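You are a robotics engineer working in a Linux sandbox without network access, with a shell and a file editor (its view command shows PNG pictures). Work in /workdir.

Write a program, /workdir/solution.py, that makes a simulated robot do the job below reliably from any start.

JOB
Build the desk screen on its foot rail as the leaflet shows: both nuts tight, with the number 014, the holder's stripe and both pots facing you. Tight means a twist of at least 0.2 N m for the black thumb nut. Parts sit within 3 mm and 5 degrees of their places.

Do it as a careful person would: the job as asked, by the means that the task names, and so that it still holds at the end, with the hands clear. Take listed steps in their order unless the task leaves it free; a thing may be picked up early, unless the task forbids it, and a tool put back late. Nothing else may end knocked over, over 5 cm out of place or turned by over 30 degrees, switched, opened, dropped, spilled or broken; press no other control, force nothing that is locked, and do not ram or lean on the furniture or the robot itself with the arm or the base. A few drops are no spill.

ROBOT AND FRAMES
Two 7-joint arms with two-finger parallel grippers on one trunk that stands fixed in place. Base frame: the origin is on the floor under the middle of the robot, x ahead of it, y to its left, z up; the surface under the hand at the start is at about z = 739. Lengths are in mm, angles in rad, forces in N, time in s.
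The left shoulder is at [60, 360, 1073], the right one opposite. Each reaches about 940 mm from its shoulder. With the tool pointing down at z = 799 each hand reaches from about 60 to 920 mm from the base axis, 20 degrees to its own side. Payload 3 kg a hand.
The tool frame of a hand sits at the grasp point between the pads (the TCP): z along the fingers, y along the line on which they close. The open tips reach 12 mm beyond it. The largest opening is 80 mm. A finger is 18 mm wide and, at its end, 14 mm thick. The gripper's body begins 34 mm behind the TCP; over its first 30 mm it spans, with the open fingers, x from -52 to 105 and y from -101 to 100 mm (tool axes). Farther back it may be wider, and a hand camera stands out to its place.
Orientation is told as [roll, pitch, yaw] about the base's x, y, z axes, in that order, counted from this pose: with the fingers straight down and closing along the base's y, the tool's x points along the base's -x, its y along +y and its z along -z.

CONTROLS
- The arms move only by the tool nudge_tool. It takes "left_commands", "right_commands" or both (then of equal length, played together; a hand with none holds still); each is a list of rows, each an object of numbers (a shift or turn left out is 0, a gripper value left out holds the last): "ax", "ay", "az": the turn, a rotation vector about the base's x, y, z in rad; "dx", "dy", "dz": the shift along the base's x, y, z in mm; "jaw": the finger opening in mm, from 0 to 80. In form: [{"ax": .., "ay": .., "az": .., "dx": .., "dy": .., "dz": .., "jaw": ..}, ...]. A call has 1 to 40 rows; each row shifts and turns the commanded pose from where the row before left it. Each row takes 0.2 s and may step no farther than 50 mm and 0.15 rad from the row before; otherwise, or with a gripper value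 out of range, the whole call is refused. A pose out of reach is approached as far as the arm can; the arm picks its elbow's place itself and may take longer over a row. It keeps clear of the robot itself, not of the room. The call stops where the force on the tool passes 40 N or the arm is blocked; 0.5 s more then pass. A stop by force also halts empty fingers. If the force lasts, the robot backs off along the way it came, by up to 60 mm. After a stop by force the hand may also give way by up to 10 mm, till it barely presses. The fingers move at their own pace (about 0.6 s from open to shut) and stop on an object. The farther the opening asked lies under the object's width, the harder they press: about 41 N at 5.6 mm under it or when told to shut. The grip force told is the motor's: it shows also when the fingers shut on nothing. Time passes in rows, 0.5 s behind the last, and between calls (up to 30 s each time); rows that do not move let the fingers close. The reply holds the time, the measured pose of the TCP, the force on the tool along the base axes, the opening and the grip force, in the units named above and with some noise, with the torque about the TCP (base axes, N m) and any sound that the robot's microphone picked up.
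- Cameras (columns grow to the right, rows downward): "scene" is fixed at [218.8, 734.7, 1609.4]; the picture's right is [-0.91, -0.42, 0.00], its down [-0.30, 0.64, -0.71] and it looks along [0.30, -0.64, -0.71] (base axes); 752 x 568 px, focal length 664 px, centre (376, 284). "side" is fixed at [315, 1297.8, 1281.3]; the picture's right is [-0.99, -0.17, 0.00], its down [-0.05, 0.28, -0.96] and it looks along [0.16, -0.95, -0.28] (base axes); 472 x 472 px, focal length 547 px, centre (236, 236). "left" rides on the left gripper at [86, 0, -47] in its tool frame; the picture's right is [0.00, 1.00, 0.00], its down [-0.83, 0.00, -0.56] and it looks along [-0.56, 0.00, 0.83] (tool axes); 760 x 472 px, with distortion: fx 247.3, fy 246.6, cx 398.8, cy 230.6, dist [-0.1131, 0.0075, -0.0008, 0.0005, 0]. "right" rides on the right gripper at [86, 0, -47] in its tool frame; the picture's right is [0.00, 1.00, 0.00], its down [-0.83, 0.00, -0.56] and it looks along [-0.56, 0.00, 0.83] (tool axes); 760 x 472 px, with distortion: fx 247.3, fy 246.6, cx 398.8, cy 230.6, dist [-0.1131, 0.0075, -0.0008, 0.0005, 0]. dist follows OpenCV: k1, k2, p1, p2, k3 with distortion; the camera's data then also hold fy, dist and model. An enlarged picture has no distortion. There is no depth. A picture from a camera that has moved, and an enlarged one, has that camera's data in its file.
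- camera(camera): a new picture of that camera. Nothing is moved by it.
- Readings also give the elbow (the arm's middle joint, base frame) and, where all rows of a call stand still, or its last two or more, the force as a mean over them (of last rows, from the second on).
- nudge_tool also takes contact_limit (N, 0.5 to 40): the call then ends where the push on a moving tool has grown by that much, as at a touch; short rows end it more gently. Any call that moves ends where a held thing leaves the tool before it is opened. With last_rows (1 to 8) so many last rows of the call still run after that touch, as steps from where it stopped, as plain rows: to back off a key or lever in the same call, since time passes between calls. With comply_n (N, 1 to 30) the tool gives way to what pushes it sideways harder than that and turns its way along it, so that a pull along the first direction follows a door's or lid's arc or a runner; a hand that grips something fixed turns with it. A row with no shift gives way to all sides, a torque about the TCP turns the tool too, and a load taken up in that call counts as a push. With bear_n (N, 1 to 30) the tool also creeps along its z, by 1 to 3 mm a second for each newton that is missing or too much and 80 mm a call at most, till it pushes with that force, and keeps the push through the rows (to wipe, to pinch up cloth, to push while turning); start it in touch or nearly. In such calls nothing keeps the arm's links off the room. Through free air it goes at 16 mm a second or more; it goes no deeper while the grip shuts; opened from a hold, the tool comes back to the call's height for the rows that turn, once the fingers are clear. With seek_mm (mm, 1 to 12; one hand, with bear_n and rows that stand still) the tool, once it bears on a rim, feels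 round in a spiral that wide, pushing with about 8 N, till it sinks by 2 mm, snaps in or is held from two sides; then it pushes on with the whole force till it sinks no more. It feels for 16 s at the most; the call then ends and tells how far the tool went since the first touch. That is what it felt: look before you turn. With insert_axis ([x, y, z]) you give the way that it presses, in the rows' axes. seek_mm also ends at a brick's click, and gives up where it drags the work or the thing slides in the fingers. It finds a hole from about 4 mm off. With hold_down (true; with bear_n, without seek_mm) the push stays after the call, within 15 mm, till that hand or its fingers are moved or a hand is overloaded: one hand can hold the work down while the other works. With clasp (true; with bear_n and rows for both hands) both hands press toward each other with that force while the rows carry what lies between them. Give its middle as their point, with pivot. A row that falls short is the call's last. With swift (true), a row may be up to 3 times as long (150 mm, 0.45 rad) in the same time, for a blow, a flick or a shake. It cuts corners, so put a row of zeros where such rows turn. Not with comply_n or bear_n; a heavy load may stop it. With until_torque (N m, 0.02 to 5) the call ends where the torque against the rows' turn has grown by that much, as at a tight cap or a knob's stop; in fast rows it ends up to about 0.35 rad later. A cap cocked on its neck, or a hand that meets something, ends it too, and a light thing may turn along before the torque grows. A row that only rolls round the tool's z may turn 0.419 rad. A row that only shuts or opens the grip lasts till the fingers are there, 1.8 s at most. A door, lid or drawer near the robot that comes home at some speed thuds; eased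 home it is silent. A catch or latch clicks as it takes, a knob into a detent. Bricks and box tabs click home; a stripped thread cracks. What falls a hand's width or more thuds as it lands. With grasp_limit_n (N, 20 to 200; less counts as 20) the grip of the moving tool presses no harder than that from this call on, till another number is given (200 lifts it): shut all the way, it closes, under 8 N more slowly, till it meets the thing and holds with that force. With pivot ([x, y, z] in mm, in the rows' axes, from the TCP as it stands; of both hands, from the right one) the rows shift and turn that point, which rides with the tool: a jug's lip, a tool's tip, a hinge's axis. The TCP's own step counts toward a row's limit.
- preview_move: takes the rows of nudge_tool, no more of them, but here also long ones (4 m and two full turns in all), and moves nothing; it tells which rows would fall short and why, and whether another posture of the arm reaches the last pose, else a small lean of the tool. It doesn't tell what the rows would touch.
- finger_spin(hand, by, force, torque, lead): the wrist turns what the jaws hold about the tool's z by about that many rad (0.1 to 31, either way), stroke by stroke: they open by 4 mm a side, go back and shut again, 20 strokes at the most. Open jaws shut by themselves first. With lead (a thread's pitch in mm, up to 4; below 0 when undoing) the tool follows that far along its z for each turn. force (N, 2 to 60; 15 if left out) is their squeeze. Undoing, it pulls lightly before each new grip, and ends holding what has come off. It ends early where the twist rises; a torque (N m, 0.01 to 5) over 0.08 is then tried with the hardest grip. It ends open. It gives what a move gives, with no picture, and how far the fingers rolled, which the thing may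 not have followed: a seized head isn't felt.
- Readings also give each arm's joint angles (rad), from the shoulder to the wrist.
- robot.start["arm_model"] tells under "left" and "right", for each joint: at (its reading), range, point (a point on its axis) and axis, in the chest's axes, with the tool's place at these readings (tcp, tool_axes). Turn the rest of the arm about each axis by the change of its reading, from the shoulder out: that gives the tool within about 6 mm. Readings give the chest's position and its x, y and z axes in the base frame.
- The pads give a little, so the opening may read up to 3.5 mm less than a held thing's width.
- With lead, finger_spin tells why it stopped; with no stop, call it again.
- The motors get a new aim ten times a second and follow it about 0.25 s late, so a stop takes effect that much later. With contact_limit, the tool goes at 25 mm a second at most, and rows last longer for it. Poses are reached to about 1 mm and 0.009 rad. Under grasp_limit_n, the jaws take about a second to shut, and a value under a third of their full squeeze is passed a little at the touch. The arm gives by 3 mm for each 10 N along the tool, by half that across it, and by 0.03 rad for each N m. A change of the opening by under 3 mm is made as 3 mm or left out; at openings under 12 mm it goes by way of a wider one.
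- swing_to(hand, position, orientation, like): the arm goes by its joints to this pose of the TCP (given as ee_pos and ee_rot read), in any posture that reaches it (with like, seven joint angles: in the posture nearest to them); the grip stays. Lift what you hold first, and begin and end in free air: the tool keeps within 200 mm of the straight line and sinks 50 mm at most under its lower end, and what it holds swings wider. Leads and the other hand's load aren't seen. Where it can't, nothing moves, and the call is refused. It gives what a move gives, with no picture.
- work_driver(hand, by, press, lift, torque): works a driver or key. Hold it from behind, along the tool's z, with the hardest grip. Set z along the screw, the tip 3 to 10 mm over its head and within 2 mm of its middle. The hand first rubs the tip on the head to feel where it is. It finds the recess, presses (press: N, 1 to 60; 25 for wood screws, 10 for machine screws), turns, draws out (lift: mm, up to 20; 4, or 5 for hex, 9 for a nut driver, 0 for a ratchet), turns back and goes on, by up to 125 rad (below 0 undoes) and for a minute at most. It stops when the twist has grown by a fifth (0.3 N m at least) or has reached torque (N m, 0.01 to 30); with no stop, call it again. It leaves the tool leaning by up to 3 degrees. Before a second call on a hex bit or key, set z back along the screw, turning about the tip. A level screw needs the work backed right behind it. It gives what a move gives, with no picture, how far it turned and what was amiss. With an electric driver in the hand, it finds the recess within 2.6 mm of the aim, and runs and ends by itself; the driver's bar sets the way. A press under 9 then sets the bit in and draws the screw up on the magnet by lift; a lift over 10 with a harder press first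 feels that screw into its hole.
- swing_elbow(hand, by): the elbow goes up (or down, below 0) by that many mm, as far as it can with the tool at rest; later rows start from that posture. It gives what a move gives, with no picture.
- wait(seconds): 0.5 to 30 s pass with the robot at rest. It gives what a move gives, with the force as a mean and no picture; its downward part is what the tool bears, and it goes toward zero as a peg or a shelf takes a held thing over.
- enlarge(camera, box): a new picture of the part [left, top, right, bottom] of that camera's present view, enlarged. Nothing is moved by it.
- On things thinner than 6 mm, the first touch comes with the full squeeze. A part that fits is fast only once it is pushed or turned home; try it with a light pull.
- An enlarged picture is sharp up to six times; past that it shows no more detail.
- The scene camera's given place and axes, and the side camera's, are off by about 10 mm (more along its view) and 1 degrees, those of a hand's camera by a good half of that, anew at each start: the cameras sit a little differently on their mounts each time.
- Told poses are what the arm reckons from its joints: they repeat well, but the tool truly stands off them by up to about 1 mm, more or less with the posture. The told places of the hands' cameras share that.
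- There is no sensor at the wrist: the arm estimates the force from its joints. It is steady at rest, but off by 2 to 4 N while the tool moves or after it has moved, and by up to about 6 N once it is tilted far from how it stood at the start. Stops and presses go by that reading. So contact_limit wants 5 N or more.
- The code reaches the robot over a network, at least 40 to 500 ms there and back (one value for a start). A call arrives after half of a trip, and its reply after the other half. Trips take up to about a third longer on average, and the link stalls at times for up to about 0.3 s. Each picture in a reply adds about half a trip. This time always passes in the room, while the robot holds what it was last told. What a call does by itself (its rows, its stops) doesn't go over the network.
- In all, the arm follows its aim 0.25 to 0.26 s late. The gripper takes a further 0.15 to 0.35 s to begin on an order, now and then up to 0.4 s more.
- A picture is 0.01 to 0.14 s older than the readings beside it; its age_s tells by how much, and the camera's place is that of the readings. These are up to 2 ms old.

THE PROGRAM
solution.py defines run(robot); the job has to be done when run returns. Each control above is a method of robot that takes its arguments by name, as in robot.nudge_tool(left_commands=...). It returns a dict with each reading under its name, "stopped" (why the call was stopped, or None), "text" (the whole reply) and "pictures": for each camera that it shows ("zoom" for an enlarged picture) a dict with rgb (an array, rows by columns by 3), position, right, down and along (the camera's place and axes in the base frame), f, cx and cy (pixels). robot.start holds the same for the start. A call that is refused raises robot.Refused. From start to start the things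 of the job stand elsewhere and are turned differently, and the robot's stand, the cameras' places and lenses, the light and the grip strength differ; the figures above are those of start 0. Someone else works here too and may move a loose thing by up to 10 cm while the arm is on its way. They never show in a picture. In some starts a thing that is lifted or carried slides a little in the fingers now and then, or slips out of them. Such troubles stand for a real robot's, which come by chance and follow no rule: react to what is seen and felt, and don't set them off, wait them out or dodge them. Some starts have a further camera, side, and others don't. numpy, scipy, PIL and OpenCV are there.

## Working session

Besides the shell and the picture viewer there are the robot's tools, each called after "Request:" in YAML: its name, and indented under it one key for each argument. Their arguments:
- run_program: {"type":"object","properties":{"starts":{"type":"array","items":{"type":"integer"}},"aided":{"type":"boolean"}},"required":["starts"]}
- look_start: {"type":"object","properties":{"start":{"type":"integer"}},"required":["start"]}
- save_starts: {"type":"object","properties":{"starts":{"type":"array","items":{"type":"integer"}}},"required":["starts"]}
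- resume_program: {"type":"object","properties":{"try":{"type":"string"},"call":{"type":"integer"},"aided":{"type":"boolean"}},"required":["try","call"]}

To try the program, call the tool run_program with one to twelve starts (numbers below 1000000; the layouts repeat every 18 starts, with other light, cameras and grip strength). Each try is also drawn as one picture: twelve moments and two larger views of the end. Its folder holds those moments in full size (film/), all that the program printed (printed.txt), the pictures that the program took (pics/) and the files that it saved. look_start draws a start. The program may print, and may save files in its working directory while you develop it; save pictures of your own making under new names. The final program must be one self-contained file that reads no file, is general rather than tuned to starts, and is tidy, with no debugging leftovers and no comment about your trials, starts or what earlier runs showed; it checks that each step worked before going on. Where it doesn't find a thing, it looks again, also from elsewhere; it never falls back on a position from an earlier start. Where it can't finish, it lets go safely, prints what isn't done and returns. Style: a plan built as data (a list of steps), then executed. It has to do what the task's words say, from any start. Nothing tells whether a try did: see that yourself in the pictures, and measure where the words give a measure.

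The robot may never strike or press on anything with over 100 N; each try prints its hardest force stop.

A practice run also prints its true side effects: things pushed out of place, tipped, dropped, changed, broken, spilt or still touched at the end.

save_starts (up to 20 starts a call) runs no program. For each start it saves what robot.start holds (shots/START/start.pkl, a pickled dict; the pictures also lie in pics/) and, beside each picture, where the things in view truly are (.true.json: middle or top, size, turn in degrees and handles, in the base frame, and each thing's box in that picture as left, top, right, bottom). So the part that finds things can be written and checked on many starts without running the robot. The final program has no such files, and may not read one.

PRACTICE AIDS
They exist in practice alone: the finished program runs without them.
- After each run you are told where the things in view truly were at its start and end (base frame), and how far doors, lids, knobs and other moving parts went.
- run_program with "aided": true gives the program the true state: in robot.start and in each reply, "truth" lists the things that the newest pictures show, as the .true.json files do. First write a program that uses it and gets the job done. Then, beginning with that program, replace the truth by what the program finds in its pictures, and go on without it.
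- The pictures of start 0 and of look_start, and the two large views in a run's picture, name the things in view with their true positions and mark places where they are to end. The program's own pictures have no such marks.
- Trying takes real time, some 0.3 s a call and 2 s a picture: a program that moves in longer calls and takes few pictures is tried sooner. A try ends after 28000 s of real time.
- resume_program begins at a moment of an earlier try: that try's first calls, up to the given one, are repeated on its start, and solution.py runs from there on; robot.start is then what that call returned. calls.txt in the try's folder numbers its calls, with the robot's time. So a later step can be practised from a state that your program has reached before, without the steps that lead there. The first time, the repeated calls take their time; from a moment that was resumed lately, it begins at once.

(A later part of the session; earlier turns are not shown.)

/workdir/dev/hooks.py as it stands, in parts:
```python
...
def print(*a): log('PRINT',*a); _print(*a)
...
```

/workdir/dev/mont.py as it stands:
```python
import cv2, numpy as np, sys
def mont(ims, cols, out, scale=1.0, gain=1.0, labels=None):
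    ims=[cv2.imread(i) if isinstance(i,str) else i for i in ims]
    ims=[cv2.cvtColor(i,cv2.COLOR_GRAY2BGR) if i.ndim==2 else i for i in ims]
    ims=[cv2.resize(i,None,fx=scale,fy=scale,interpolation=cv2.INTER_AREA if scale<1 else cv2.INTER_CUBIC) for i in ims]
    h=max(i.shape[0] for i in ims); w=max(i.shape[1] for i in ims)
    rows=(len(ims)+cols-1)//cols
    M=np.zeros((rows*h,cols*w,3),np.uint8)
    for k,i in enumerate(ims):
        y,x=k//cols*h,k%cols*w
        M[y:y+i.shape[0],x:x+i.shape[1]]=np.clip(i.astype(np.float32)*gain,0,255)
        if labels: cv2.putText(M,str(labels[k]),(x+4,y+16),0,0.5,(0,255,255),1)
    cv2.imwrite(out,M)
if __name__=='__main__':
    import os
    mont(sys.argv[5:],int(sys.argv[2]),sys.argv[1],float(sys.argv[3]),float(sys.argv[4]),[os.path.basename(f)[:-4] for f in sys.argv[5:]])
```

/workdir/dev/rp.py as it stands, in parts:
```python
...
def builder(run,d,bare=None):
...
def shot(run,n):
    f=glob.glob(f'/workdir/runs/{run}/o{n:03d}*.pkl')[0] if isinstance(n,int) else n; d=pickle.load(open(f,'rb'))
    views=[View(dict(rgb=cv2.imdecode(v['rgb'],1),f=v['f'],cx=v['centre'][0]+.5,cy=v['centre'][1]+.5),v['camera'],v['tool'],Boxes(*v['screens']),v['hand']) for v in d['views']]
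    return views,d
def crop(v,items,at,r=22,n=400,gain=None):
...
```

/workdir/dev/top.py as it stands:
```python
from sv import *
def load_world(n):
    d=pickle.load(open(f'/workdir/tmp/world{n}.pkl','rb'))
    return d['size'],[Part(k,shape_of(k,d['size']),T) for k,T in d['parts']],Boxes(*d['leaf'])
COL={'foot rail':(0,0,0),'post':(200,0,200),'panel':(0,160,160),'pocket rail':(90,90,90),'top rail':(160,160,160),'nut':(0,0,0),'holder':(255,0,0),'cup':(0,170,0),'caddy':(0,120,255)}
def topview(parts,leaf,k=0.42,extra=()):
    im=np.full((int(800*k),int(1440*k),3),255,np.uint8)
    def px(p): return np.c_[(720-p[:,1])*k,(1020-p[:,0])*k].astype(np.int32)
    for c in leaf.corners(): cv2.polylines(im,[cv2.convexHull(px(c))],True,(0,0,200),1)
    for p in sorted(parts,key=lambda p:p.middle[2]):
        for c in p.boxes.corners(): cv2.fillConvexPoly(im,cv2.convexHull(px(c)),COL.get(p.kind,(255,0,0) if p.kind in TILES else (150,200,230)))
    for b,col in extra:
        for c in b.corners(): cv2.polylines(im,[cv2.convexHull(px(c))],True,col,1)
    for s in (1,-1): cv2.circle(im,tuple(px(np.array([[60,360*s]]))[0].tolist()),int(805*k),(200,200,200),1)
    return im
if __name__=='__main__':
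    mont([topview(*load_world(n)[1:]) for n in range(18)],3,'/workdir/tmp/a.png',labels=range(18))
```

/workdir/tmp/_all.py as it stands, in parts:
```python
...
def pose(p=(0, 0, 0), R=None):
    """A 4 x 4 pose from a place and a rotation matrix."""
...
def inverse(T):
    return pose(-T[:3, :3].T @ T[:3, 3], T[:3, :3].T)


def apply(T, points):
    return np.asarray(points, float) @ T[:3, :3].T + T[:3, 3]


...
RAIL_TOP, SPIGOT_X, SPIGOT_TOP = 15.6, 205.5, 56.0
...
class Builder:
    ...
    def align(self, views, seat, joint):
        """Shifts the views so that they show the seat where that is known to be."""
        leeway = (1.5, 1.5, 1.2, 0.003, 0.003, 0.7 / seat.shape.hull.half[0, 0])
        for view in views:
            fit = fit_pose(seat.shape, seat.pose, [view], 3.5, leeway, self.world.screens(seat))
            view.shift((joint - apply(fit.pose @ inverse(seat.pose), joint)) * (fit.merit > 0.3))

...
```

```bash
cd /workdir/dev; cat src/30_fit* | sed -n 1,150p; cat fake.py; cat rp.py ed.py lg all.sh
```

```text
# ---------------------------------------------------------------- pictures and edge fitting

class View:
    """An undistorted picture with the pose of its camera (columns: right, down, along) in the base frame."""

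    def __init__(self, picture, camera, tool=None, screens=None, hand=0):
        self.rgb = np.ascontiguousarray(picture["rgb"])
        self.smooth = cv2.GaussianBlur(self.rgb.astype(np.float32), (0, 0), 0.8)
        self.f, self.centre = picture["f"], np.array([picture["cx"], picture["cy"]]) - 0.5
        self.size = np.array(self.rgb.shape[1::-1])
        self.camera, self.tool, self.hand = camera, tool, hand
        self.screens = Boxes() if screens is None else screens

    @property
    def eye(self):
        return self.camera[:3, 3]

    def shift(self, step):
        self.camera, self.screens = shifted(self.camera, step), self.screens.at(pose(step))

    def project(self, points):
        """Pixels and depths of points in the base frame."""
        local = (points - self.eye) @ self.camera[:3, :3]
        depth = local[..., 2]
        return self.f * local[..., :2] / np.maximum(depth, 1)[..., None] + self.centre, depth

    def rays(self, pixels):
        local = (pixels - self.centre) / self.f
        return unit(np.concatenate([local, np.ones_like(local[..., :1])], -1) @ self.camera[:3, :3].T)

    def shows(self, pixels, depth, margin=2):
        u, v, (width, height) = pixels[..., 0], pixels[..., 1], self.size - 1 - margin
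        return (depth > 20) & (u > margin) & (u < width) & (v > margin) & (v < height)


class EdgeSearch:
    """The steps in a picture that lie across a shape's edges, out to some reach (mm) on both sides."""

    SPAN = 12

    def __init__(self, shape, T, view, reach, others):
        eye = apply(inverse(T), view.eye)
        pixels, depth = view.project(apply(T, shape.edges[:, :3]))
        inside = np.nonzero(view.shows(pixels, depth))[0]
        stride = max(1, round(3 * np.median(depth[inside]) / view.f), len(inside) // 900) if len(inside) else 1
        edges = shape.edges[inside[::stride]]
        points, blur, seen = shape.outline(eye, edges)
        points = apply(T, points)
        seen[seen] = ~Boxes.join([others, view.screens]).hide(view.eye, points[seen])
        self.points, self.blur, self.family = points[seen], blur[seen], np.abs(edges[seen, 3:6]).argmax(1)
        along = edges[seen, 3:6] @ T[:3, :3].T
        self.across = unit(np.cross(along, self.points - view.eye))
        pixels, _ = view.project(self.points)
        tangent = unit(view.project(self.points + 0.1 * along)[0] - pixels)
        normal = tangent[:, ::-1] * (1, -1)
        gain = ((view.project(self.points + 0.1 * self.across)[0] - pixels) * normal).sum(1) / 0.1
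        self.pixel = 1 / np.abs(gain)
        self.offset = self.strength = np.zeros((0, 1))
        if len(pixels):
            self._find_steps(view, pixels, tangent, normal * np.sign(gain)[:, None], reach)

    def _find_steps(self, view, pixels, tangent, normal, reach):
        pitch = np.maximum(0.7, max(0.25, reach / (self.SPAN - 2)) / self.pixel)[:, None]
        places = np.arange(-self.SPAN, self.SPAN + 1) * pitch
        grid = pixels[:, None] + places[..., None] * normal[:, None]
        profile = sum(cv2.remap(view.smooth, (grid + k * tangent[:, None]).astype(np.float32), None,
                                cv2.INTER_LINEAR, borderMode=cv2.BORDER_REPLICATE) for k in (-2.4, -0.8, 0.8, 2.4)) / 4
        light = (profile[:, 2:] + profile[:, :-2]).mean(-1) / 2
        step = np.linalg.norm(profile[:, 2:] - profile[:, :-2], axis=-1) / (light + 25)
        before, here, after = step[:, :-2], step[:, 1:-1], step[:, 2:]
        peak = (here >= before) & (here > after)
        fine = np.where(peak, 0.5 * (after - before) / (2 * here - before - after + 1e-9), 0)
        self.offset = (places[:, 2:-2] + fine * pitch) * self.pixel[:, None]
        self.strength = np.where(peak, here ** 2 / (here ** 2 + 0.045 ** 2) * (0.6 + 0.4 * np.minimum(here / 0.3, 1)), 0)


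def merged(searches):
    """One search with the samples of all."""
    for key in ("points", "family", "across", "blur", "pixel", "offset", "strength"):
        setattr(searches[0], key, np.concatenate([getattr(search, key) for search in searches]))
    return searches[0]


def edge_targets(search, moved, spread):
    """For samples moved by that much: how far they should go on, how surely, and how well they match."""
    variance = spread ** 2 + search.blur ** 2 + (0.6 * search.pixel) ** 2
    miss = search.offset - moved[:, None]
    like = search.strength * np.exp(-0.5 * miss ** 2 / variance[:, None])
    match = like.sum(1)
    return (like * miss).sum(1) / (match + 1e-9), match / (match + 0.12) / variance, np.minimum(match, 1)


@dataclass
class Fit:
    pose: np.ndarray
    support: float = 0.0      # the share of the edges in sight that the pictures show, each direction counting alike
    samples: int = 0
    doubt: np.ndarray = None  # covariance of the shift and the turn, in the shape's own axes

    @property
    def merit(self):
        return self.support * self.samples / (self.samples + 25)

    @property
    def evidence(self):
        """As merit, with credit for explaining more of the same pictures."""
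        return self.merit * np.sqrt(self.samples)


def fit_pose(shape, T, views, reach, leeway=None, others=None, start=None):
    """Lays a shape's edges on those in the pictures, from the pose start (or T) on.

    leeway: how far it may shift (mm) and turn (rad) from T along and about its own axes.
    """
    leeway = np.array([30, 30, 30, 0.3, 0.3, 0.3] if leeway is None else leeway, float)
    stiffness = np.diag(1 / leeway ** 2)
    now, others = (T if start is None else start), (Boxes() if others is None else others)
    for last in (False, False, False, True):
        searches = [EdgeSearch(shape, now, view, reach, others) for view in views]
        searches = [s for s in searches if len(s.points)]
        if not searches:
            return Fit(now, doubt=np.diag(leeway ** 2))
        found = merged(searches)
        across = found.across @ now[:3, :3]
        slope = np.c_[across, np.cross(apply(inverse(now), found.points) - shape.middle, across)]
        gone = inverse(T) @ now
        gone = np.r_[apply(gone, shape.middle) - shape.middle, rotvec(gone[:3, :3])]
        change = np.zeros(6)
        for spread in np.geomspace(reach / 2, max(0.15, reach / 6), 10):
            miss, weight, match = edge_targets(found, slope @ change, spread)
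            normal = (slope.T * weight) @ slope / 8 + stiffness
            change += np.linalg.solve(normal, slope.T @ (weight * miss) / 8 - stiffness @ (gone + change))
        now = now @ pose(shape.middle + change[:3], turn(change[3:])) @ pose(-shape.middle)
        if not last:
            reach = max(0.9, reach / 2.2, min(reach, np.abs(slope @ change).max()))
    match = edge_targets(found, slope @ change, 0.3)[2]
    weight = 1 / (np.bincount(found.family)[found.family] + 40)
    return Fit(now, float(np.average(match, weights=weight)), len(match), np.linalg.inv(normal))


def search_pose(shape, T, views, leeway, others, pivot=None):
    """As fit_pose, but it also tries from farther off in those directions that have much leeway."""
    def fit(start):
        return fit_pose(shape, T, views, 3.0, leeway, others, start)

    pivot = shape.middle if pivot is None else pivot
    strides = np.r_[[4.5] * 3, [4.5 / max(30, np.linalg.norm(shape.hull.corners() - pivot, axis=-1).max())] * 3]
    hops = [k * strides * way for way, free in zip(np.eye(6), leeway / strides) for k in range(-24, 25) if 0 < abs(k) < 2 * free]
    best = fit(T)
    for _ in range(4):
"""Kinematic stand-in for the robot, to test the planner offline."""
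from top import *
from det import NAMES
def true_world(n):
    size,parts,L=load_world(n); tr=truth(n); table=parts[0].pose[2,3]
    out=[parts[0]]
    for kind in KIT+STANDS:
        if any(p.kind==kind for p in out): continue
        for t in [t for t in tr if t['name']==NAMES.get(kind,kind)]:
            sh=shape_of(kind,size); near=min([p for p in parts if p.kind==kind],key=lambda p:np.linalg.norm(p.middle-t['centre']))
            if t['tilt']<1:
                T=pose(t['centre'],turn(np.radians(t['yaw'])*Z))@pose(-sh.hull.middle[0]); S=on_table(sh,T,table,2.5); T=T if S is None else S
            else:
                T=near.pose
                if kind=='holder' and t['tilt']<45 and np.cos(np.radians(t['yaw'])-np.arctan2(T[1,0],T[0,0]))<0: T=T@pose(R=turn(np.pi*Z))
            out.append(Part(kind,sh,T))
    out[0].fixed=True
    return size,table,out,L
class Robot:
    class Refused(Exception): pass
    def __init__(s,n):
        s.start=pickle.load(open(f'/workdir/shots/{n}/start.pkl','rb')); s.state={k:v for k,v in s.start.items()}; s.t=0; s.swings=0
    def set(s,h,T,q):
        s.state[h+'_ee_pos']=T[:3,3]; s.state[h+'_ee_rot']=Rotation.from_matrix(T[:3,:3]@DOWN.T).as_euler('xyz'); s.state[h+'_joint angles']=q
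    def nudge_tool(s,left_commands=None,right_commands=None,**kw):
        s.state['stopped']='twist' if 'until_torque' in kw else None
        for h,rows in zip(s.b.hands,(left_commands,right_commands)):
            if not rows: continue
            s.t+=0.7+0.2*len(rows); T=h.aim.copy(); q=h.joints
            for r in rows[:3] if 'until_torque' in kw else rows:
                T=pose(T[:3,3]+[r['dx'],r['dy'],r['dz']],turn([r['ax'],r['ay'],r['az']])@T[:3,:3])
                assert np.linalg.norm([r['dx'],r['dy'],r['dz']])<=50 and np.linalg.norm([r['ax'],r['ay'],r['az']])<=.15
                (q,),(room,)=h.chain.solve(T[None],q[None],6)
                if 'jaw' in r: s.state[h.name+'_gripper_width']=r['jaw'] or s.width
                if room<-0.5: T=h.chain.forward(q[None])[0][0]; print('   short',h.name,q); break
            s.set(h.name,T,q)
        return s.state
    def swing_to(s,hand,position,orientation,like):
        h=s.b.hands[hand=='right']; T=pose(position,Rotation.from_euler('xyz',orientation).as_matrix()@DOWN); s.swings+=1; s.t+=3
        s.set(hand,T,h.chain.solve(T[None],np.array([like]),10)[0][0]); return s.state
    def finger_spin(s,**k): s.state['stopped']='twist'; return s.state
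class Fake(Builder):
    def survey(s): 
        if not s.surveys: move_together({h:h.parking for h in s.hands})
        s.surveys+=1
    def inspect(s,part,step=None):
        hand=min(s.hands,key=lambda hand: np.linalg.norm(hand.chain.shoulder-part.middle)+.3*np.linalg.norm(hand.pose[:3,3]-part.middle)); s.park(s.other(hand))
        s.watch(hand,Subject([part],part.middle,np.inf,s.world.screens(part)))
    def watch(s,hand,subject,count=2):
        v=Builder.watch(s,hand,subject,count); T=subject.pieces[0][0].pose
        sd=np.sqrt(np.trace(np.linalg.inv(sum(subject.insight(x.camera) for x in v)),axis1=1,axis2=2)) if v else np.array([99])
        if len(v)<count or VERBOSE: print('   views',subject.pieces[0][0].kind,len(subject.pieces),hand.name[0],sd,*[((x.eye-subject.points.mean(0))@T[:3,:3]).round() for x in v])
        return v
    def screw(s,*a): pass
    def carry_out(s,c,step):
        g=s.planner.grips(c.part); a,b=c.part.pose@g.tools[c.grip],c.goal@g.tools[c.grip]; s.robot.width=g.widths[c.grip]
        tilt=lambda T:np.degrees(np.arccos(np.clip(-T[2,2],-1,1)))
        if c.cost>(8 if c.seats else 13) or VERBOSE: print('  %-11s %-11s %s w%.0f tilt %.0f>%.0f at %s cost %.1f %s'%(step.name,c.part.kind,c.hand.name[0],g.widths[c.grip],tilt(a),tilt(b),g.tools[c.grip][:3,3].round(),c.cost,'SEAT' if c.seats else 'to %s up %s'%(c.goal[:2,3].round(),c.goal[2,:3].round())),flush=True)
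        if not c.seats: s.extra.append((c.part.shape.boxes.at(c.goal),(0,0,255)))
        Builder.carry_out(s,c,step)
VERBOSE=False
import lib
class V: 
    def __init__(s,h): s.camera=h.pose@h.mount; s.eye=s.camera[:3,3]; s.screens=Boxes(); s.tool=h.pose
    def shift(s,step): pass
Hand.look=lambda s,*a:V(s)
lib.search_pose=lambda shape,T,*a:Fit(T,1,1000)
lib.fit_pose=lambda shape,T,*a:Fit(T,1,1000)
def make(n):
    r=Robot(n); b=r.b=Fake(r); b.robot=r; w=b.world; w.size,w.table,w.parts,w.leaflets=true_world(n); w.foot=w.parts[0]; b.extra=[]
    f=f'/workdir/tmp/bare{n}.npy'
    if not os.path.exists(f):
        S=Survey(survey(n),w.table); S.cover(w.leaflets)
        for p in w.parts: S.cover(p.boxes,p.shape.faces[:,6])
        np.save(f,S.bare_table(Boxes.join(p.boxes for p in w.loose if p.kind!='panel')))
    w.bare=np.load(f); b.survey(); return b
def go(n):
    t=time.time(); b=make(n); print('LAYOUT',n); first=[Part(p.kind,p.shape,p.pose) for p in b.world.parts]
    for step in PLAN:
        if not b.perform(step): print('  FAILED',step.name); break
    print('  cpu %.0f sim %.0f swings %d'%(time.time()-t,b.robot.t,b.robot.swings))
    cv2.imwrite(f'/workdir/tmp/plan{n}.png',topview(first,b.world.leaflets,extra=b.extra))
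if __name__=='__main__':
    VERBOSE=len(sys.argv)==2
    for n in map(int,sys.argv[1:]): go(n)
"""replay helpers for saved runs"""
from lib import *
class _R:
    class Refused(Exception): pass
def builder(run,d,bare=None):
    r=_R(); r.start=pickle.load(open(f'/workdir/runs/{run}/first.pkl','rb')); b=Builder(r); w=b.world
    w.size,w.table,w.greys,w.leaflets=d['size'],d['table'],d['greys'],Boxes(*d['leaf'])
    if bare is not None: w.bare=np.unpackbits(bare)[:CELLS.prod()].reshape(CELLS)>0
    sh={}
    w.parts=[Part(k,sh.setdefault(k,None) or sh.__setitem__(k,shape_of(k,w.size)) or sh[k],T,m,f) for k,T,m,f in d['parts']]; w.foot=w.parts[0] if w.parts else None
    for h,(mount,T,load,grip,grasp,jaw,q,width) in zip(b.hands,d['hands']):
        h.pose=h.aim=T; h.mount,h.calibrated,h.grip,h.grasp,h.jaw,h.joints,h.width=mount,True,grip,grasp,jaw,q,width; h.load=None if load is None else w.parts[load]
    return b
def state(run,call):
    return builder(run,*pickle.load(open(f'/workdir/runs/{run}/state{call}.pkl','rb')))
def shot(run,n):
    f=glob.glob(f'/workdir/runs/{run}/o{n:03d}*.pkl')[0] if isinstance(n,int) else n; d=pickle.load(open(f,'rb'))
    views=[View(dict(rgb=cv2.imdecode(v['rgb'],1),f=v['f'],cx=v['centre'][0]+.5,cy=v['centre'][1]+.5),v['camera'],v['tool'],Boxes(*v['screens']),v['hand']) for v in d['views']]
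    return views,d
def crop(v,items,at,r=22,n=400,gain=None):
    c,d=v.project(np.array([at])); k=n/2/(r*v.f/d[0]); M=np.array([[k,0,n/2-k*c[0,0]],[0,k,n/2-k*c[0,1]]])
    im=cv2.warpAffine(v.rgb[...,::-1],M,(n,n),flags=cv2.INTER_CUBIC).astype(float); im=np.clip(255*(im/np.percentile(im,97))**0.6,0,255).astype(np.uint8).copy()
    for j,(sh,T) in enumerate(items):
        p,_,seen=sh.outline(apply(inverse(T),v.eye),sh.edges); px,_=v.project(apply(T,p[seen]))
        for u,w in px@M[:,:2].T+M[:,2]:
            if abs(u)<2000 and abs(w)<2000: cv2.circle(im,(int(u*16),int(w*16)),14,[(255,255,0),(0,255,0)][j%2],-1,cv2.LINE_AA,4)
    return im[::-1,::-1].copy()
def sub(f,a,b,n=1):
    import glob
    f=f if '/' in f or f.endswith('.py') else glob.glob(f'/workdir/dev/src/{f}*')[0]
    s=open(f).read(); assert s.count(a)>=1,(f,a); assert n!=1 or s.count(a)==1,('many',f,a); open(f,'w').write(s.replace(a,b))
def span(f,a,z,b):
    """replace from the start of a up to the start of z (z None: end)"""
    import glob
    f=f if '/' in f or f.endswith('.py') else glob.glob(f'/workdir/dev/src/{f}*')[0]
    s=open(f).read(); assert s.count(a)==1,(f,a,s.count(a)); i=s.index(a); j=len(s) if z is None else s.index(z,i+1); open(f,'w').write(s[:i]+b+s[j:])
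#!/bin/bash
# lg RUN from-pattern nlines [exclude] [width]
awk -v p="$2" '$0~p{f=1} f' /workdir/runs/$1*/log.txt | grep -v "${4:-bring\|swing\|search\|MOVE}" | sed 's/  */ /g; s/\[ /[/g; s/stop nudge_tool //; s/stopped in row//; s/(\(left\|right\) hand): the force on the tool changed by as much as was asked; the/touch/' | cut -c1-${5:-170} | head -$3
#!/bin/bash
# all.sh script : runs script on layouts 0..17 on two cores
cd /workdir/dev; export OMP_NUM_THREADS=1 OPENBLAS_NUM_THREADS=1
python3 $1 ${2:-0 1 2 3 4 5 6 7 8} > ../tmp/d0.txt 2>&1 & python3 $1 ${3:-9 10 11 12 13 14 15 16 17} > ../tmp/d1.txt 2>&1; wait; cat ../tmp/d0.txt ../tmp/d1.txt
```

```bash
cd /workdir/dev; cat hooks.py; cat lib.py
```

```text
# dev hooks: logging and overlays
import time, pickle, os, traceback
np.set_printoptions(precision=1,suppress=True,linewidth=220)
_log=open('log.txt','w'); _state=dict(n=0,t=0.0,calls=0,t0=time.time(),views=[],b=None)
_print=print
def log(*a): _print('[%4.0f c%d]'%(_state['t'],_state['calls']),*a,file=_log,flush=True)
def print(*a): log('PRINT',*a); _print(*a)
def _delta(A,B):
    D=inverse(A)@B; return np.r_[D[:3,3],rotvec(D[:3,:3])*1000]
_NAMES={'post':'grooved post','panel':'cloth panel','nut':'black thumb nut','holder':'blue number holder','tile 0':'figure zero tile','tile 1':'figure one tile','tile 4':'figure four tile','cup':'green pen cup','caddy':'orange clip caddy'}
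def _err(p,T=None):
    T=p.pose if T is None else T; tr=[t for v in _state['views'][-3:] for t in getattr(v,'truth',None) or [] if t['name']==_NAMES.get(p.kind,p.kind) and 'centre' in t]
    if T is None or not tr: return ''
    c=apply(T,p.shape.hull.middle[0]); t=min(tr[::-1],key=lambda t:np.linalg.norm(c-t['centre'])//60)
    tilt=np.degrees(np.arccos(np.clip(T[2,2],-1,1))); yaw=np.degrees(np.arctan2(T[1,0],T[0,0])); per=180 if p.kind in ('post','panel','top rail') else 360
    dy=0 if p.kind=='nut' or abs(T[2,0])>.9 else (yaw-t['yaw']+per/2)%per-per/2; e=np.r_[c-t['centre'],dy,tilt-t['tilt']]
    return ('err' if np.abs(e).max()<2.6 else 'ERR')+'(%.1f %.1f %.1f|%.0f %.0f)'%tuple(e)
def _overlay(views,items,tag):
    ims=[]
    for v in views:
        im=np.clip(v.rgb[...,::-1]*1.4,0,255).astype(np.uint8).copy()
        for k,(shape,T) in enumerate(items):
            if T is None: continue
            q,_,seen=shape.outline(apply(inverse(T),v.eye),shape.edges); Q=apply(T,q[seen]); Q=Q[~v.screens.hide(v.eye,Q)]
            px,d=v.project(Q)
            for u,w in px[v.shows(px,d)]: cv2.circle(im,(int(u*16),int(w*16)),8,[(255,255,0),(255,0,255),(0,0,255)][k%3],-1,cv2.LINE_AA,4)
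        ims.append(cv2.resize(im,(760,472)))
    if not ims: return ''
    ims+=[0*ims[0]]*(-len(ims)%min(3,len(ims)))
    name='o%03d_%s.jpg'%(_state['n'],tag.replace(' ','')); _state['n']+=1
    cv2.imwrite(name,np.vstack([np.hstack(ims[i:i+3]) for i in range(0,len(ims),3)])); 
    b=_state['b']
    pickle.dump(dict(views=[dict(rgb=cv2.imencode('.jpg',v.rgb,[1,95,cv2.IMWRITE_JPEG_SAMPLING_FACTOR,cv2.IMWRITE_JPEG_SAMPLING_FACTOR_444])[1],f=v.f,centre=v.centre,camera=getattr(v,'camera0',v.camera),tool=v.tool,hand=v.hand,truth=getattr(v,'truth',None),screens=(v.screens.middle,v.screens.axes,v.screens.half)) for v in views],world=_state.get('before'),after=_world(b)),open(name[:-4]+'.pkl','wb'))
    return name[:4]
def _world(b):
    w=b.world
    return dict(size=w.size,table=w.table,greys=w.greys,leaf=(w.leaflets.middle,w.leaflets.axes,w.leaflets.half),parts=[(p.kind,p.pose,p.merit,p.fixed) for p in w.parts],
      hands=[(h.mount,h.pose,w.parts.index(h.load) if h.load else None,h.grip,h.grasp,h.jaw,h.joints,h.width) for h in b.hands])
def _wrap(cls,name):
    def deco(f):
        old=getattr(cls,name); setattr(cls,name,lambda *a,**k:f(old,*a,**k))
    return deco
class _Robot:
    def __init__(s,r): s.r=r; s.start=r.start; s.Refused=r.Refused
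    def __getattr__(s,k):
        def call(**a):
            _state['calls']+=1
            try: out=getattr(s.r,k)(**a)
            except s.Refused as e: log('REFUSED',k,str(e)[:200]); raise
            if out.get('truth'): _state['truth']=out['truth']
            t=_state['t']; _state['t']=out.get('t',t)
            if k=='swing_to':
                e=np.abs(np.array(out[a['hand']+'_joint angles'])-a['like']).max()
                if e>0.12 or VERB: log('   swing',a['hand'],'dt %.1f err %.2f'%(_state['t']-t,e))
            extra=[l for l in out['text'].split('\n') if l and not l.startswith(('left_','right_','chest','t:','stopped','hardest','stops so','left joints','right joints','truth'))] if k not in('enlarge','camera','wait') else []
            if out.get('stopped') or extra:
                h='left' if 'left_commands' in a or a.get('hand')=='left' else 'right'
                log('   stop',k,h,str(out.get('stopped'))[:90],'F',np.array(out[h+'_ft_force']),'M',np.array(out[h+'_torque'])*1000,'w',out[h+'_gripper_width'],' '.join(extra)[:200])
            return out
        return call
VERB=False
_search_pose=search_pose
def search_pose(shape,T,views,*a,**k):
    f=_search_pose(shape,T,views,*a,**k); _state['fit']=f; _state['fitviews']=views
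    log('   search merit %.2f n %d'%(f.merit,f.samples),_delta(T@pose(shape.middle),f.pose@pose(shape.middle)),'sd',np.sqrt(np.diag(f.doubt))*[1,1,1,1e3,1e3,1e3],*[_err(p,f.pose) for p in _state['b'].world.parts if p.shape is shape][:1]); return f
@_wrap(Hand,'snap')
def _(old,s,box):
    v=old(s,box); v.camera0=v.camera; v.truth=_state.pop('truth',None); _state['views'].append(v); return v
@_wrap(Builder,'survey')
def _(old,s):
    _state['b']=s; _state['before']=_world(s); old(s); w=s.world
    n=_overlay([v for v in _state['views'] if v.f<460][-14:],[(p.shape,p.pose) for p in w.known],'survey'); _state['views']=[]
    log('survey',n,'size %.3f table %.1f'%(w.size,w.table),[h.calibrated for h in s.hands],' '.join('%s%s%.0f%s'%(p.kind[:2]+p.kind[-1],'!' if p.pose is None else ':',100*p.merit,'' if p.pose is None else p.middle[:2].round().astype(int)) for p in w.parts if not p.fixed))
@_wrap(Finder,'study')
def _(old,s,part,first,others):
    f=old(s,part,first,others); _state['studies'].append((f,part,first,s.survey)); return f
@_wrap(Builder,'inspect')
def _(old,s,*a):
    _state['before']=_world(s); _state['views']=[]; _state['studies']=[]; _state['shifts']=[]
    try: return old(s,*a)
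    finally:
        for _,g in itertools.groupby(_state['studies'],key=lambda x:id(x[3])):
            g=list(g); f,part,first,sv=max(g,key=lambda x:x[0].evidence); T=f.pose
            log('  confirm' if len(a)>1 else '  study',part.kind,'merit %.2f'%f.merit,*(['ev',*['%.0f'%x[0].evidence for x in g]] if len(g)>1 else []),_delta(first@pose(part.shape.middle),T@pose(part.shape.middle)),'low %.1f'%(lowest(part.shape,T)-sv.table),_err(part,T),_overlay(sv.views,[(part.shape,T)],'study '+part.kind))
@_wrap(View,'shift')
def _(old,s,step):
    _state['shifts'].append(step); return old(s,step)
@_wrap(Builder,'sight')
def _(old,s,hand,step=None):
    _state['before']=_world(s); _state['shifts']=[]; part=hand.load; r=-1
    try: r=old(s,hand,step); return r
    finally: log('  sight off %.1f'%r,_err(part),'shifts',*_state['shifts'],_overlay(_state['fitviews'],[(part.shape,_state['fit'].pose)]+[(p.shape,p.pose) for p in s.world.known if step and p.fixed and p.kind==step.seat],'sight '+part.kind))
@_wrap(Builder,'hangs_back')
def _(old,s,hand,step,before):
    _state['before']=_world(s); r=old(s,hand,step,before); log('  hangs_back %.1f'%r,_overlay([before]+_state['fitviews'],[(hand.load.shape,_state['fit'].pose)],'hang '+hand.load.kind)); return r
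@_wrap(Builder,'nut_height')
def _(old,s,hand,nut,*a):
    _state['before']=_world(s); r=-99
    try: r=old(s,hand,nut,*a); return r
    finally: log('  nut height %.1f'%r,_overlay(_state['fitviews'],[(nut.shape,_state['fit'].pose)],'height nut'))
@_wrap(Builder,'twist')
def _(old,s,hand):
    old(s,hand); log('  twist',hand.torque*1000)
@_wrap(Builder,'pick')
def _(old,s,c):
    _state['before']=_world(s); _state['fit']=None
    try: old(s,c)
    finally: log('  picked w %.1f'%c.hand.width,'F',c.hand.force,_overlay(_state['fitviews'],[(c.part.shape,_state['fit'].pose)],'pre '+c.part.kind) if _state['fit'] else '')
@_wrap(Builder,'bring')
def _(old,s,hand,goal,**k):
    part=hand.load; r=old(s,hand,goal,**k); log('   bring',r,_delta(goal,part.pose),'F',hand.force,'M',(hand.torque*1000).round()); return r
@_wrap(Builder,'slide_in')
def _(old,s,hand,step,goal):
    part=hand.load; r=old(s,hand,step,goal); log('  slide_in',r,_delta(goal,part.pose)); return r
@_wrap(Builder,'screw')
def _(old,s,hand,step,goal):
    part=hand.load
    try: return old(s,hand,step,goal)
    finally: log('  screwed: tcp over goal %.1f'%(hand.pose[2,3]-goal[2,3]),'M',hand.torque*1000)
@_wrap(Builder,'carry_out')
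def _(old,s,c,step):
    g=s.planner.grips(c.part); a,b=c.part.pose@g.tools[c.grip],c.goal@g.tools[c.grip]
    tilt=lambda T:np.degrees(np.arccos(np.clip(-T[2,2],-1,1)))
    log('CARRY %s: %s from %s %s w%.1f tilt %.0f>%.0f at %s cost %.1f %s'%(step.name,c.part.kind,c.part.middle.round(),c.hand.name,g.widths[c.grip],tilt(a),tilt(b),g.tools[c.grip][:3,3].round(),c.cost,'SEAT' if c.seats else 'to %s up %s'%(c.goal[:2,3].round(),c.goal[2,:3].round())))
    return old(s,c,step)
@_wrap(Builder,'next_move')
def _(old,s,step,tidy):
    pickle.dump((_world(s),s.world.bare if s.world.bare is None else np.packbits(s.world.bare)),open('state%d.pkl'%_state['calls'],'wb')); log('MOVE',step.name,'real %.0f cpu %.0f'%(time.time()-_state['t0'],time.process_time())); return old(s,step,tidy)
_run=run
STOP_AFTER=None; RESUME=None
def run(robot):
    robot=_Robot(robot)
    if STOP_AFTER: 
        old=Builder.perform; Builder.perform=lambda s,step: PLAN.index(step)<STOP_AFTER and old(s,step)
    if RESUME:
        name,call=RESUME; now=robot.start; robot.start=pickle.load(open(f'/workdir/runs/{name}/first.pkl','rb')); _state['calls']=call
        d,bare=pickle.load(open(f'/workdir/runs/{name}/state{call}.pkl','rb')); survey=Builder.survey
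        def restore(s):
            Builder.survey=survey; _state['b']=s; w=s.world; s.surveys=1
            w.size,w.table,w.greys,w.leaflets=d['size'],d['table'],d['greys'],Boxes(*d['leaf']); w.bare=np.unpackbits(bare)[:CELLS.prod()].reshape(CELLS)>0
            w.parts=[Part(k,shape_of(k,w.size),T,m,f) for k,T,m,f in d['parts']]; w.foot=w.parts[0]
            for h,(mount,_,load,grip,grasp,jaw,_,_) in zip(s.hands,d['hands']):
                h.read(now); h.aim,h.mount,h.calibrated,h.grip,h.grasp,h.jaw=h.pose,mount,True,grip,grasp,jaw; h.load=None if load is None else w.parts[load]
        Builder.survey=restore
    pickle.dump({k:({c:{**p,'rgb':np.zeros(p['rgb'].shape[:2]+(0,),np.uint8)} for c,p in v.items()} if k=='pictures' else v) for k,v in robot.start.items()},open('first.pkl','wb'))
    try: _run(robot)
    except Exception: log(traceback.format_exc()); _print('CRASH',traceback.format_exc()[-400:])
    log('END real %.0f cpu %.0f'%(time.time()-_state['t0'],time.process_time()))
    if _state['b']: pickle.dump(_world(_state['b']),open('final.pkl','wb'))
import glob, json, os, sys, time, pickle
_src=''.join(open(f).read()+'\n\n' for f in sorted(glob.glob('/workdir/dev/src/*.py')))
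open('/workdir/tmp/_all.py','w').write(_src)
exec(compile(_src,'/workdir/tmp/_all.py','exec'))
from mont import mont
np.set_printoptions(precision=2,suppress=True,linewidth=170)
def loadpic(f):
    d=json.load(open(f[:-4]+'.json')); d={k:(np.array(v) if isinstance(v,list) else v) for k,v in d.items()}
    d['rgb']=cv2.imread(f)[...,::-1].copy(); return d
def told(d):
    A=np.column_stack([d['right'],d['down'],d['along']]); u,_,vt=np.linalg.svd(A); return pose(d['position'],u@vt)
def draw(view, items, gain=1.5, others=None, zoom=1):
    im=np.clip(view.rgb[...,::-1]*float(gain),0,255).astype(np.uint8).copy()
    if zoom!=1: im=cv2.resize(im,None,fx=zoom,fy=zoom,interpolation=cv2.INTER_CUBIC)
    for k,(shape,T) in enumerate(items):
        p,_,seen=shape.outline(apply(inverse(T),view.eye),shape.edges)
        P=apply(T,p[seen])
        if others is not None: P=P[~others.hide(view.eye,P)]
        px,d=view.project(P); ok=view.shows(px,d)
        col=[(0,0,255),(255,0,255),(255,255,0),(0,255,0),(255,80,0)][k%5]
        for u,v in (px[ok]+0.5)*zoom-0.5: cv2.circle(im,(int(u*16),int(v*16)),8,col,-1,cv2.LINE_AA,4)
    return im
```

```bash
cd /workdir; cp -r dev/src tmp/src_ctx7; dev/lg 028_start27 "CARRY right nut" 42 "bring\|swing\|search\|MOVE" 150
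```

```text
[1179 c574] CARRY right nut: nut from [653. -269. 756.] right w26.7 tilt 0>0 at [-0. -0. 15.] cost 4.9 SEAT
[1199 c584] picked w 26.6 F [1.3 0. 1.1] o043
[1219 c598] sight off 4.3 ERR(-3.9 0.4 -1.0|0 1) shifts [-3.7 0.6 -1. ] [-2.6 -2.1 -0.5] [-3. -0.5 0.1] o044
[1230 c606] right  6 touch F [0. 0.2 1.5] M [-20. 130. 40.] w 26.3 
[1230 c606] slide_in False [0.1 -0.5 13. 3.6 2.8 -2.7]
[1250 c620] sight off 1.5 ERR(-2.8 -0.5 0.1|0 -0) shifts [-2.5 0.5 -0.8] [-1.6 -1.4 -0.1] [-2.3 -0.3 0.5] o045
[1264 c628] right  6 touch F [-0.2 -1.7 1.5] M [140. 110. 40.] w 26.3 
[1264 c628] slide_in False [-0.6 -0.2 13.7 0.4 -1.3 -4.7]
[1284 c642] sight off 0.6 err(-2.4 0.3 -0.3|0 0) shifts [-2.3 0.4 -0.9] [-1.4 -1.2 0.3] [-2. -0.4 0.3] o046
[1296 c650] right  6 touch F [0.7 -1.2 2. ] M [170. 130. 110.] w 26.3 
[1296 c650] slide_in False [0.1 -0.2 13.2 4.8 2.7 -4.6]
[1315 c664] sight off 0.8 err(-2.5 0.9 -0.3|0 1) shifts [-2.1 0.4 -0.6] [-1.1 -1. 0.4] [-1.7 -0.2 0.4] o047
[1327 c672] right  6 touch F [0.8 -0.3 1.1] M [40. 70. 70.] w 26.3 
[1327 c672] slide_in False [0.3 -0.3 12.8 -2.9 -4.4 -5. ]
[1345 c686] sight off 1.8 err(-2.4 0.8 -0.6|0 -0) shifts [-2.1 0.5 -0.8] [-1.3 -1.2 0.2] [-1.6 -0.3 0.3] o048
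[1357 c694] right  6 touch F [0.5 0.3 1.4] M [-30. 180. 40.] w 26.3 
[1357 c694] slide_in False [0.5 -0.3 13.1 0.3 -3. -6.4]
[1375 c708] sight off 0.7 err(-1.9 1.0 -0.5|0 1) shifts [-1.9 0.4 -0.7] [-1.2 -1. 0.3] [-1.4 -0.2 0.4] o049
[1387 c716] right  5 touch F [1.3 -0.7 0.9] M [90. 180. 130.] w 26.3 
[1387 c716] slide_in False [-0.2 -0.2 13.3 1.5 -4.9 -6. ]
[1406 c730] sight off 1.1 err(-1.6 0.7 -0.7|0 0) shifts [-2.1 0.2 -0.9] [-1.1 -1.1 0.2] [-1.5 0. 0.2] o050
[1418 c738] right  6 touch F [0.2 0.1 1.9] M [20. 140. 190.] w 26.3 
[1418 c738] slide_in False [-0. -0.3 13. -6.2 -2. 4.1]
[1421 c740] PRINT right nut: the nut doesn't go in
[1421 c740] CARRY right nut: nut from [663. -15. 1041.] right w26.7 tilt 0>0 at [-0. -0. 15.] cost 4.0 SEAT
[1444 c755] sight off 3.1 err(-1.9 -0.3 -0.0|0 -1) shifts [-2.1 0.4 -0.7] [-1.1 -1.1 0.3] [-1.4 -0.3 -0.3] o051
[1456 c763] right  5 touch F [2.7 0.2 0.2] M [50. 290. 100.] w 26.3 
[1456 c763] slide_in False [0.6 -0.2 12.6 -3.4 -2.2 4.9]
[1476 c777] sight off 1.4 err(-2.2 0.2 -0.5|0 -1) shifts [-2.2 0.7 -0.5] [-1. -1. 0.3] [-1.4 -0.3 0.2] o052
[1489 c785] right  7 touch F [1.2 0.1 -0.4] M [70. 330. 20.] w 26.3 
[1489 c785] slide_in False [-0.2 -1.3 13. -1.6 2.4 -4.7]
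[1508 c799] sight off 1.1 err(-2.2 0.9 -0.7|0 0) shifts [-1.9 0.6 -0.6] [-1.1 -0.9 0.5] [-1.6 -0.3 0. ] o053
[1521 c807] right  6 touch F [0.8 -0.8 0.7] M [160. 260. 80.] w 26.3 
[1521 c807] slide_in False [0.4 -0. 12.7 2.7 -4.8 -4.6]
[1538 c821] sight off 2.4 err(-2.1 -0.6 -0.2|0 1) shifts [-1.7 0.4 -0.7] [-1.2 -1. 0.3] [-1.5 -0.3 -0.4] o054
[1551 c829] right  6 touch F [0.8 0.5 0.8] M [-60. 200. 110.] w 26.3 
[1551 c829] slide_in False [0.3 -0.5 13.2 1.7 2.1 3.3]
[1570 c843] sight off 1.4 err(-1.6 -0.1 -0.1|0 0) shifts [-2.2 0.1 -0.8] [-1.1 -0.8 0.3] [-1.6 -0.3 -0. ] o055
[1582 c851] right  5 touch F [1.6 -0.7 1.7] M [100. 240. 160.] w 26.3 
[1582 c851] slide_in False [-0.5 0.6 12.6 2.7 -2.9 0.7]
[1601 c865] sight off 1.3 err(-2.3 -0.4 -0.2|0 0) shifts [-1.9 0.4 -0.9] [-1.3 -1. 0.5] [-1.7 -0.4 -0.1] o056
[1614 c873] right  6 touch F [2.4 -1. 0.3] M [120. 290. 80.] w 26.3 
```

```bash
cd /workdir; dev/lg 028_start27 "CARRY right nut" 200 "bring\|swing\|search\|MOVE\|touch" 120 | tail -n +29 | head -24; cd dev; cat > t.py <<'E'
from rp import *
ims=[]
for n in (45,48,55):
    vs,d=shot('028_start27',n); b=builder('028_start27',d['after']); w=b.world
    nut=b.hands[1].load; top=[p for p in w.parts if p.kind=='top rail'][0]; post=min([p for p in w.parts if p.kind=='post'],key=lambda p:np.linalg.norm(p.middle-nut.middle))
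    j=nut.pose[:3,3]; b.align(vs,top,j)
    ims.append(np.hstack([crop(v,[(nut.shape,nut.pose),(post.shape,post.pose),(top.shape,top.pose)],j-22*Z,r=42,n=400) for v in vs]))
    print([ ((v.eye-j)@w.foot.pose[:3,:3]).round() for v in vs])
    print([ (t['name'],apply(inverse(w.foot.pose),t['centre']).round(1),t['tilt']) for t in vs[-1].truth if t['name'] in('top rail','grooved post','black thumb nut','foot rail')], w.size*SPIGOT_X)
cv2.imwrite('../tmp/a.png',np.vstack(ims[:2]))
E
python3 t.py
```

```text
[1476 c777] sight off 1.4 err(-2.2 0.2 -0.5|0 -1) shifts [-2.2 0.7 -0.5] [-1. -1. 0.3] [-1.4 -0.3 0.2] o052
[1489 c785] right  7 touch F [1.2 0.1 -0.4] M [70. 330. 20.] w 26.3 
[1489 c785] slide_in False [-0.2 -1.3 13. -1.6 2.4 -4.7]
[1508 c799] sight off 1.1 err(-2.2 0.9 -0.7|0 0) shifts [-1.9 0.6 -0.6] [-1.1 -0.9 0.5] [-1.6 -0.3 0. ] o053
[1521 c807] right  6 touch F [0.8 -0.8 0.7] M [160. 260. 80.] w 26.3 
[1521 c807] slide_in False [0.4 -0. 12.7 2.7 -4.8 -4.6]
[1538 c821] sight off 2.4 err(-2.1 -0.6 -0.2|0 1) shifts [-1.7 0.4 -0.7] [-1.2 -1. 0.3] [-1.5 -0.3 -0.4] o054
[1551 c829] right  6 touch F [0.8 0.5 0.8] M [-60. 200. 110.] w 26.3 
[1551 c829] slide_in False [0.3 -0.5 13.2 1.7 2.1 3.3]
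[1570 c843] sight off 1.4 err(-1.6 -0.1 -0.1|0 0) shifts [-2.2 0.1 -0.8] [-1.1 -0.8 0.3] [-1.6 -0.3 -0. ] o055
[1582 c851] right  5 touch F [1.6 -0.7 1.7] M [100. 240. 160.] w 26.3 
[1582 c851] slide_in False [-0.5 0.6 12.6 2.7 -2.9 0.7]
[1601 c865] sight off 1.3 err(-2.3 -0.4 -0.2|0 0) shifts [-1.9 0.4 -0.9] [-1.3 -1. 0.5] [-1.7 -0.4 -0.1] o056
[1614 c873] right  6 touch F [2.4 -1. 0.3] M [120. 290. 80.] w 26.3 
[1614 c873] slide_in False [-0.1 -0.4 13.3 -0.6 1.5 -0.1]
[1633 c887] sight off 0.5 ERR(-2.6 -0.2 -0.7|0 0) shifts [-2.3 0.5 -0.7] [-1.1 -0.8 0.3] [-1.5 -0.3 0. ] o057
[1645 c895] right  6 touch F [-0.2 0.2 2.1] M [40. 160. 140.] w 26.3 
[1645 c895] slide_in False [0.1 -0.1 13. -0.5 -2.6 1.4]
[1648 c897] PRINT right nut: the nut doesn't go in
[1648 c897] CARRY right nut: nut from [664. -15. 1041.] right w26.7 tilt 0>0 at [-0. -0. 15.] cost 4.0 SEAT
[1667 c911] sight off 1.3 err(-1.3 0.3 -1.0|0 0) shifts [-1.9 -0.5 -1. ] [-1.2 -1.3 -0.3] [-1.3 -0.3 -0.4] o058
[1679 c919] slide_in True [0.3 0. 5. 2. -2.3 4.4]
[1695 c920] stop finger_spin right None F [0.3 0.3 0.2] M [-20. 80. -30.] w 41.4 fingers rolled: 2.496 strokes: 3
[1695 c921] nut height 4.3 o059
[array([-272.,   48.,   22.]), array([-211., -307.,   37.]), array([89., -2., 65.])]Traceback (most recent call last):
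  File "/workdir/dev/t.py", line 9, in <module>
    print([ (t['name'],apply(inverse(w.foot.pose),t['centre']).round(1),t['tilt']) for t in vs[-1].truth if t['name'] in('top rail','grooved post','black thumb nut','foot rail')], w.size*SPIGOT_X)
                                                                                            ^^^^^^^^^^^^
AttributeError: 'View' object has no attribute 'truth'
```

View /workdir/tmp/a.png

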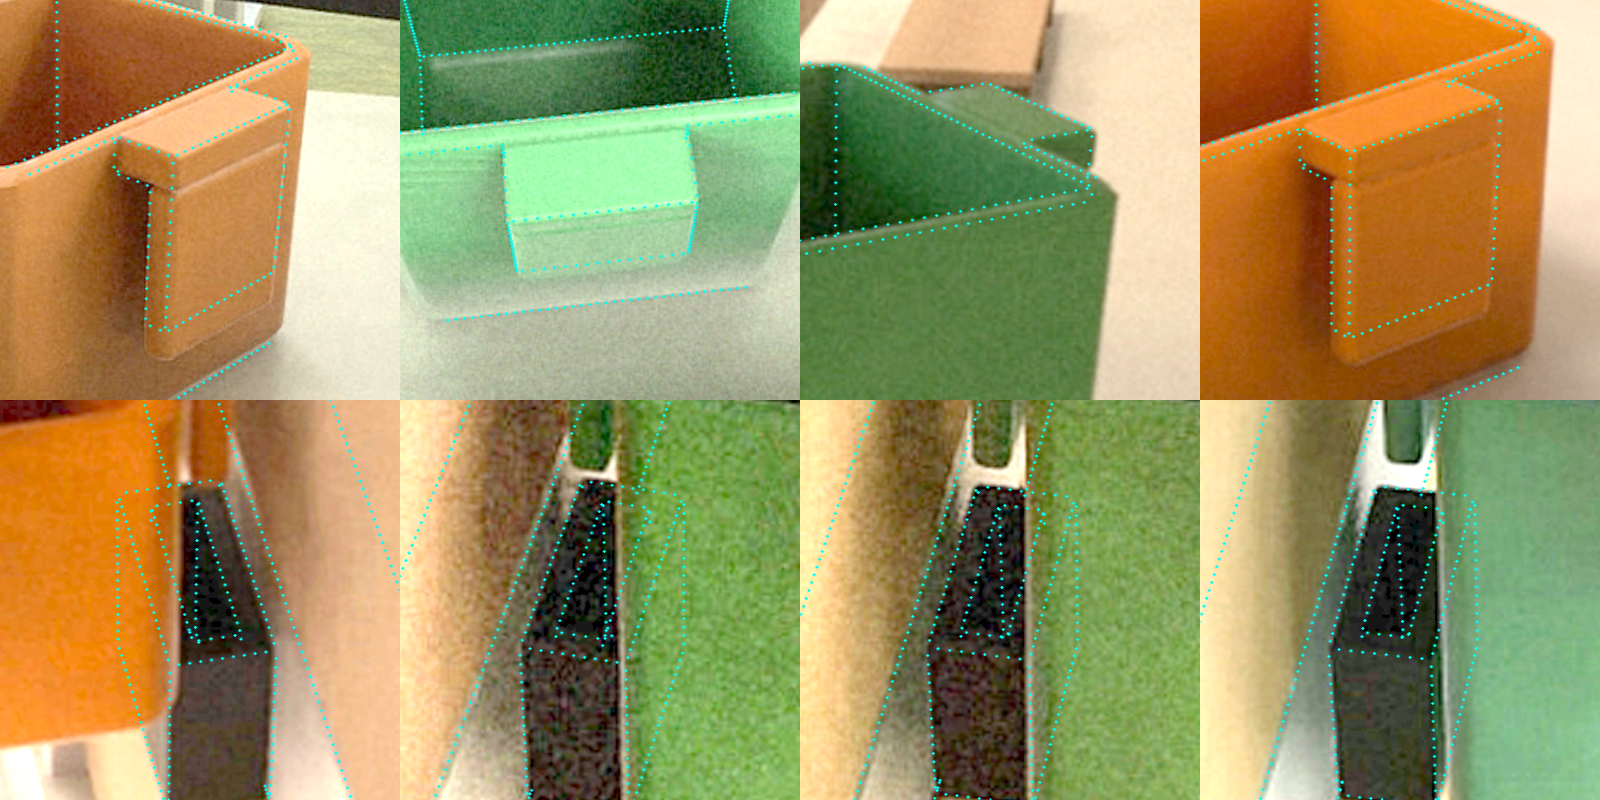

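```bash
cd /workdir/dev; sed -i 's/vs\[-1\].truth/d["views"][-1]["truth"]/' t.py; python3 t.py
```

```text
[array([-272.,   48.,   22.]), array([-211., -307.,   37.]), array([89., -2., 65.])]
[('grooved post', array([-203.7,    1.5,  140.1]), 0), ('grooved post', array([202.8,   1.5, 140.1]), 0), ('top rail', array([  0.2,   2.4, 243.1]), 0), ('black thumb nut', array([204.2,   3.3, 294.1]), 1), ('black thumb nut', array([-203.7,    1.5,  257.1]), 0)] 203.10559850034633
[array([-274.,   50.,   22.]), array([-211., -306.,   38.]), array([89., -1., 67.])]
[('grooved post', array([-203.7,    1.5,  140.1]), 0), ('grooved post', array([202.6,   0.5, 140.1]), 0), ('top rail', array([  0. ,   1.4, 243.1]), 0), ('black thumb nut', array([205. ,   2.1, 294.1]), 2), ('black thumb nut', array([-203.7,    1.5,  257.1]), 0)] 203.10559850034633
[array([-270.,   51.,   23.]), array([-209., -306.,   39.]), array([ 77., -47.,  65.])]
[('grooved post', array([-203.7,    1.5,  140.1]), 0), ('grooved post', array([202.6,   0.5, 140.1]), 0), ('top rail', array([  0. ,   1.4, 243.1]), 0), ('black thumb nut', array([202.6,   0.5, 293.1]), 0), ('black thumb nut', array([-203.7,    1.5,  257.1]), 0)] 203.10559850034633
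```

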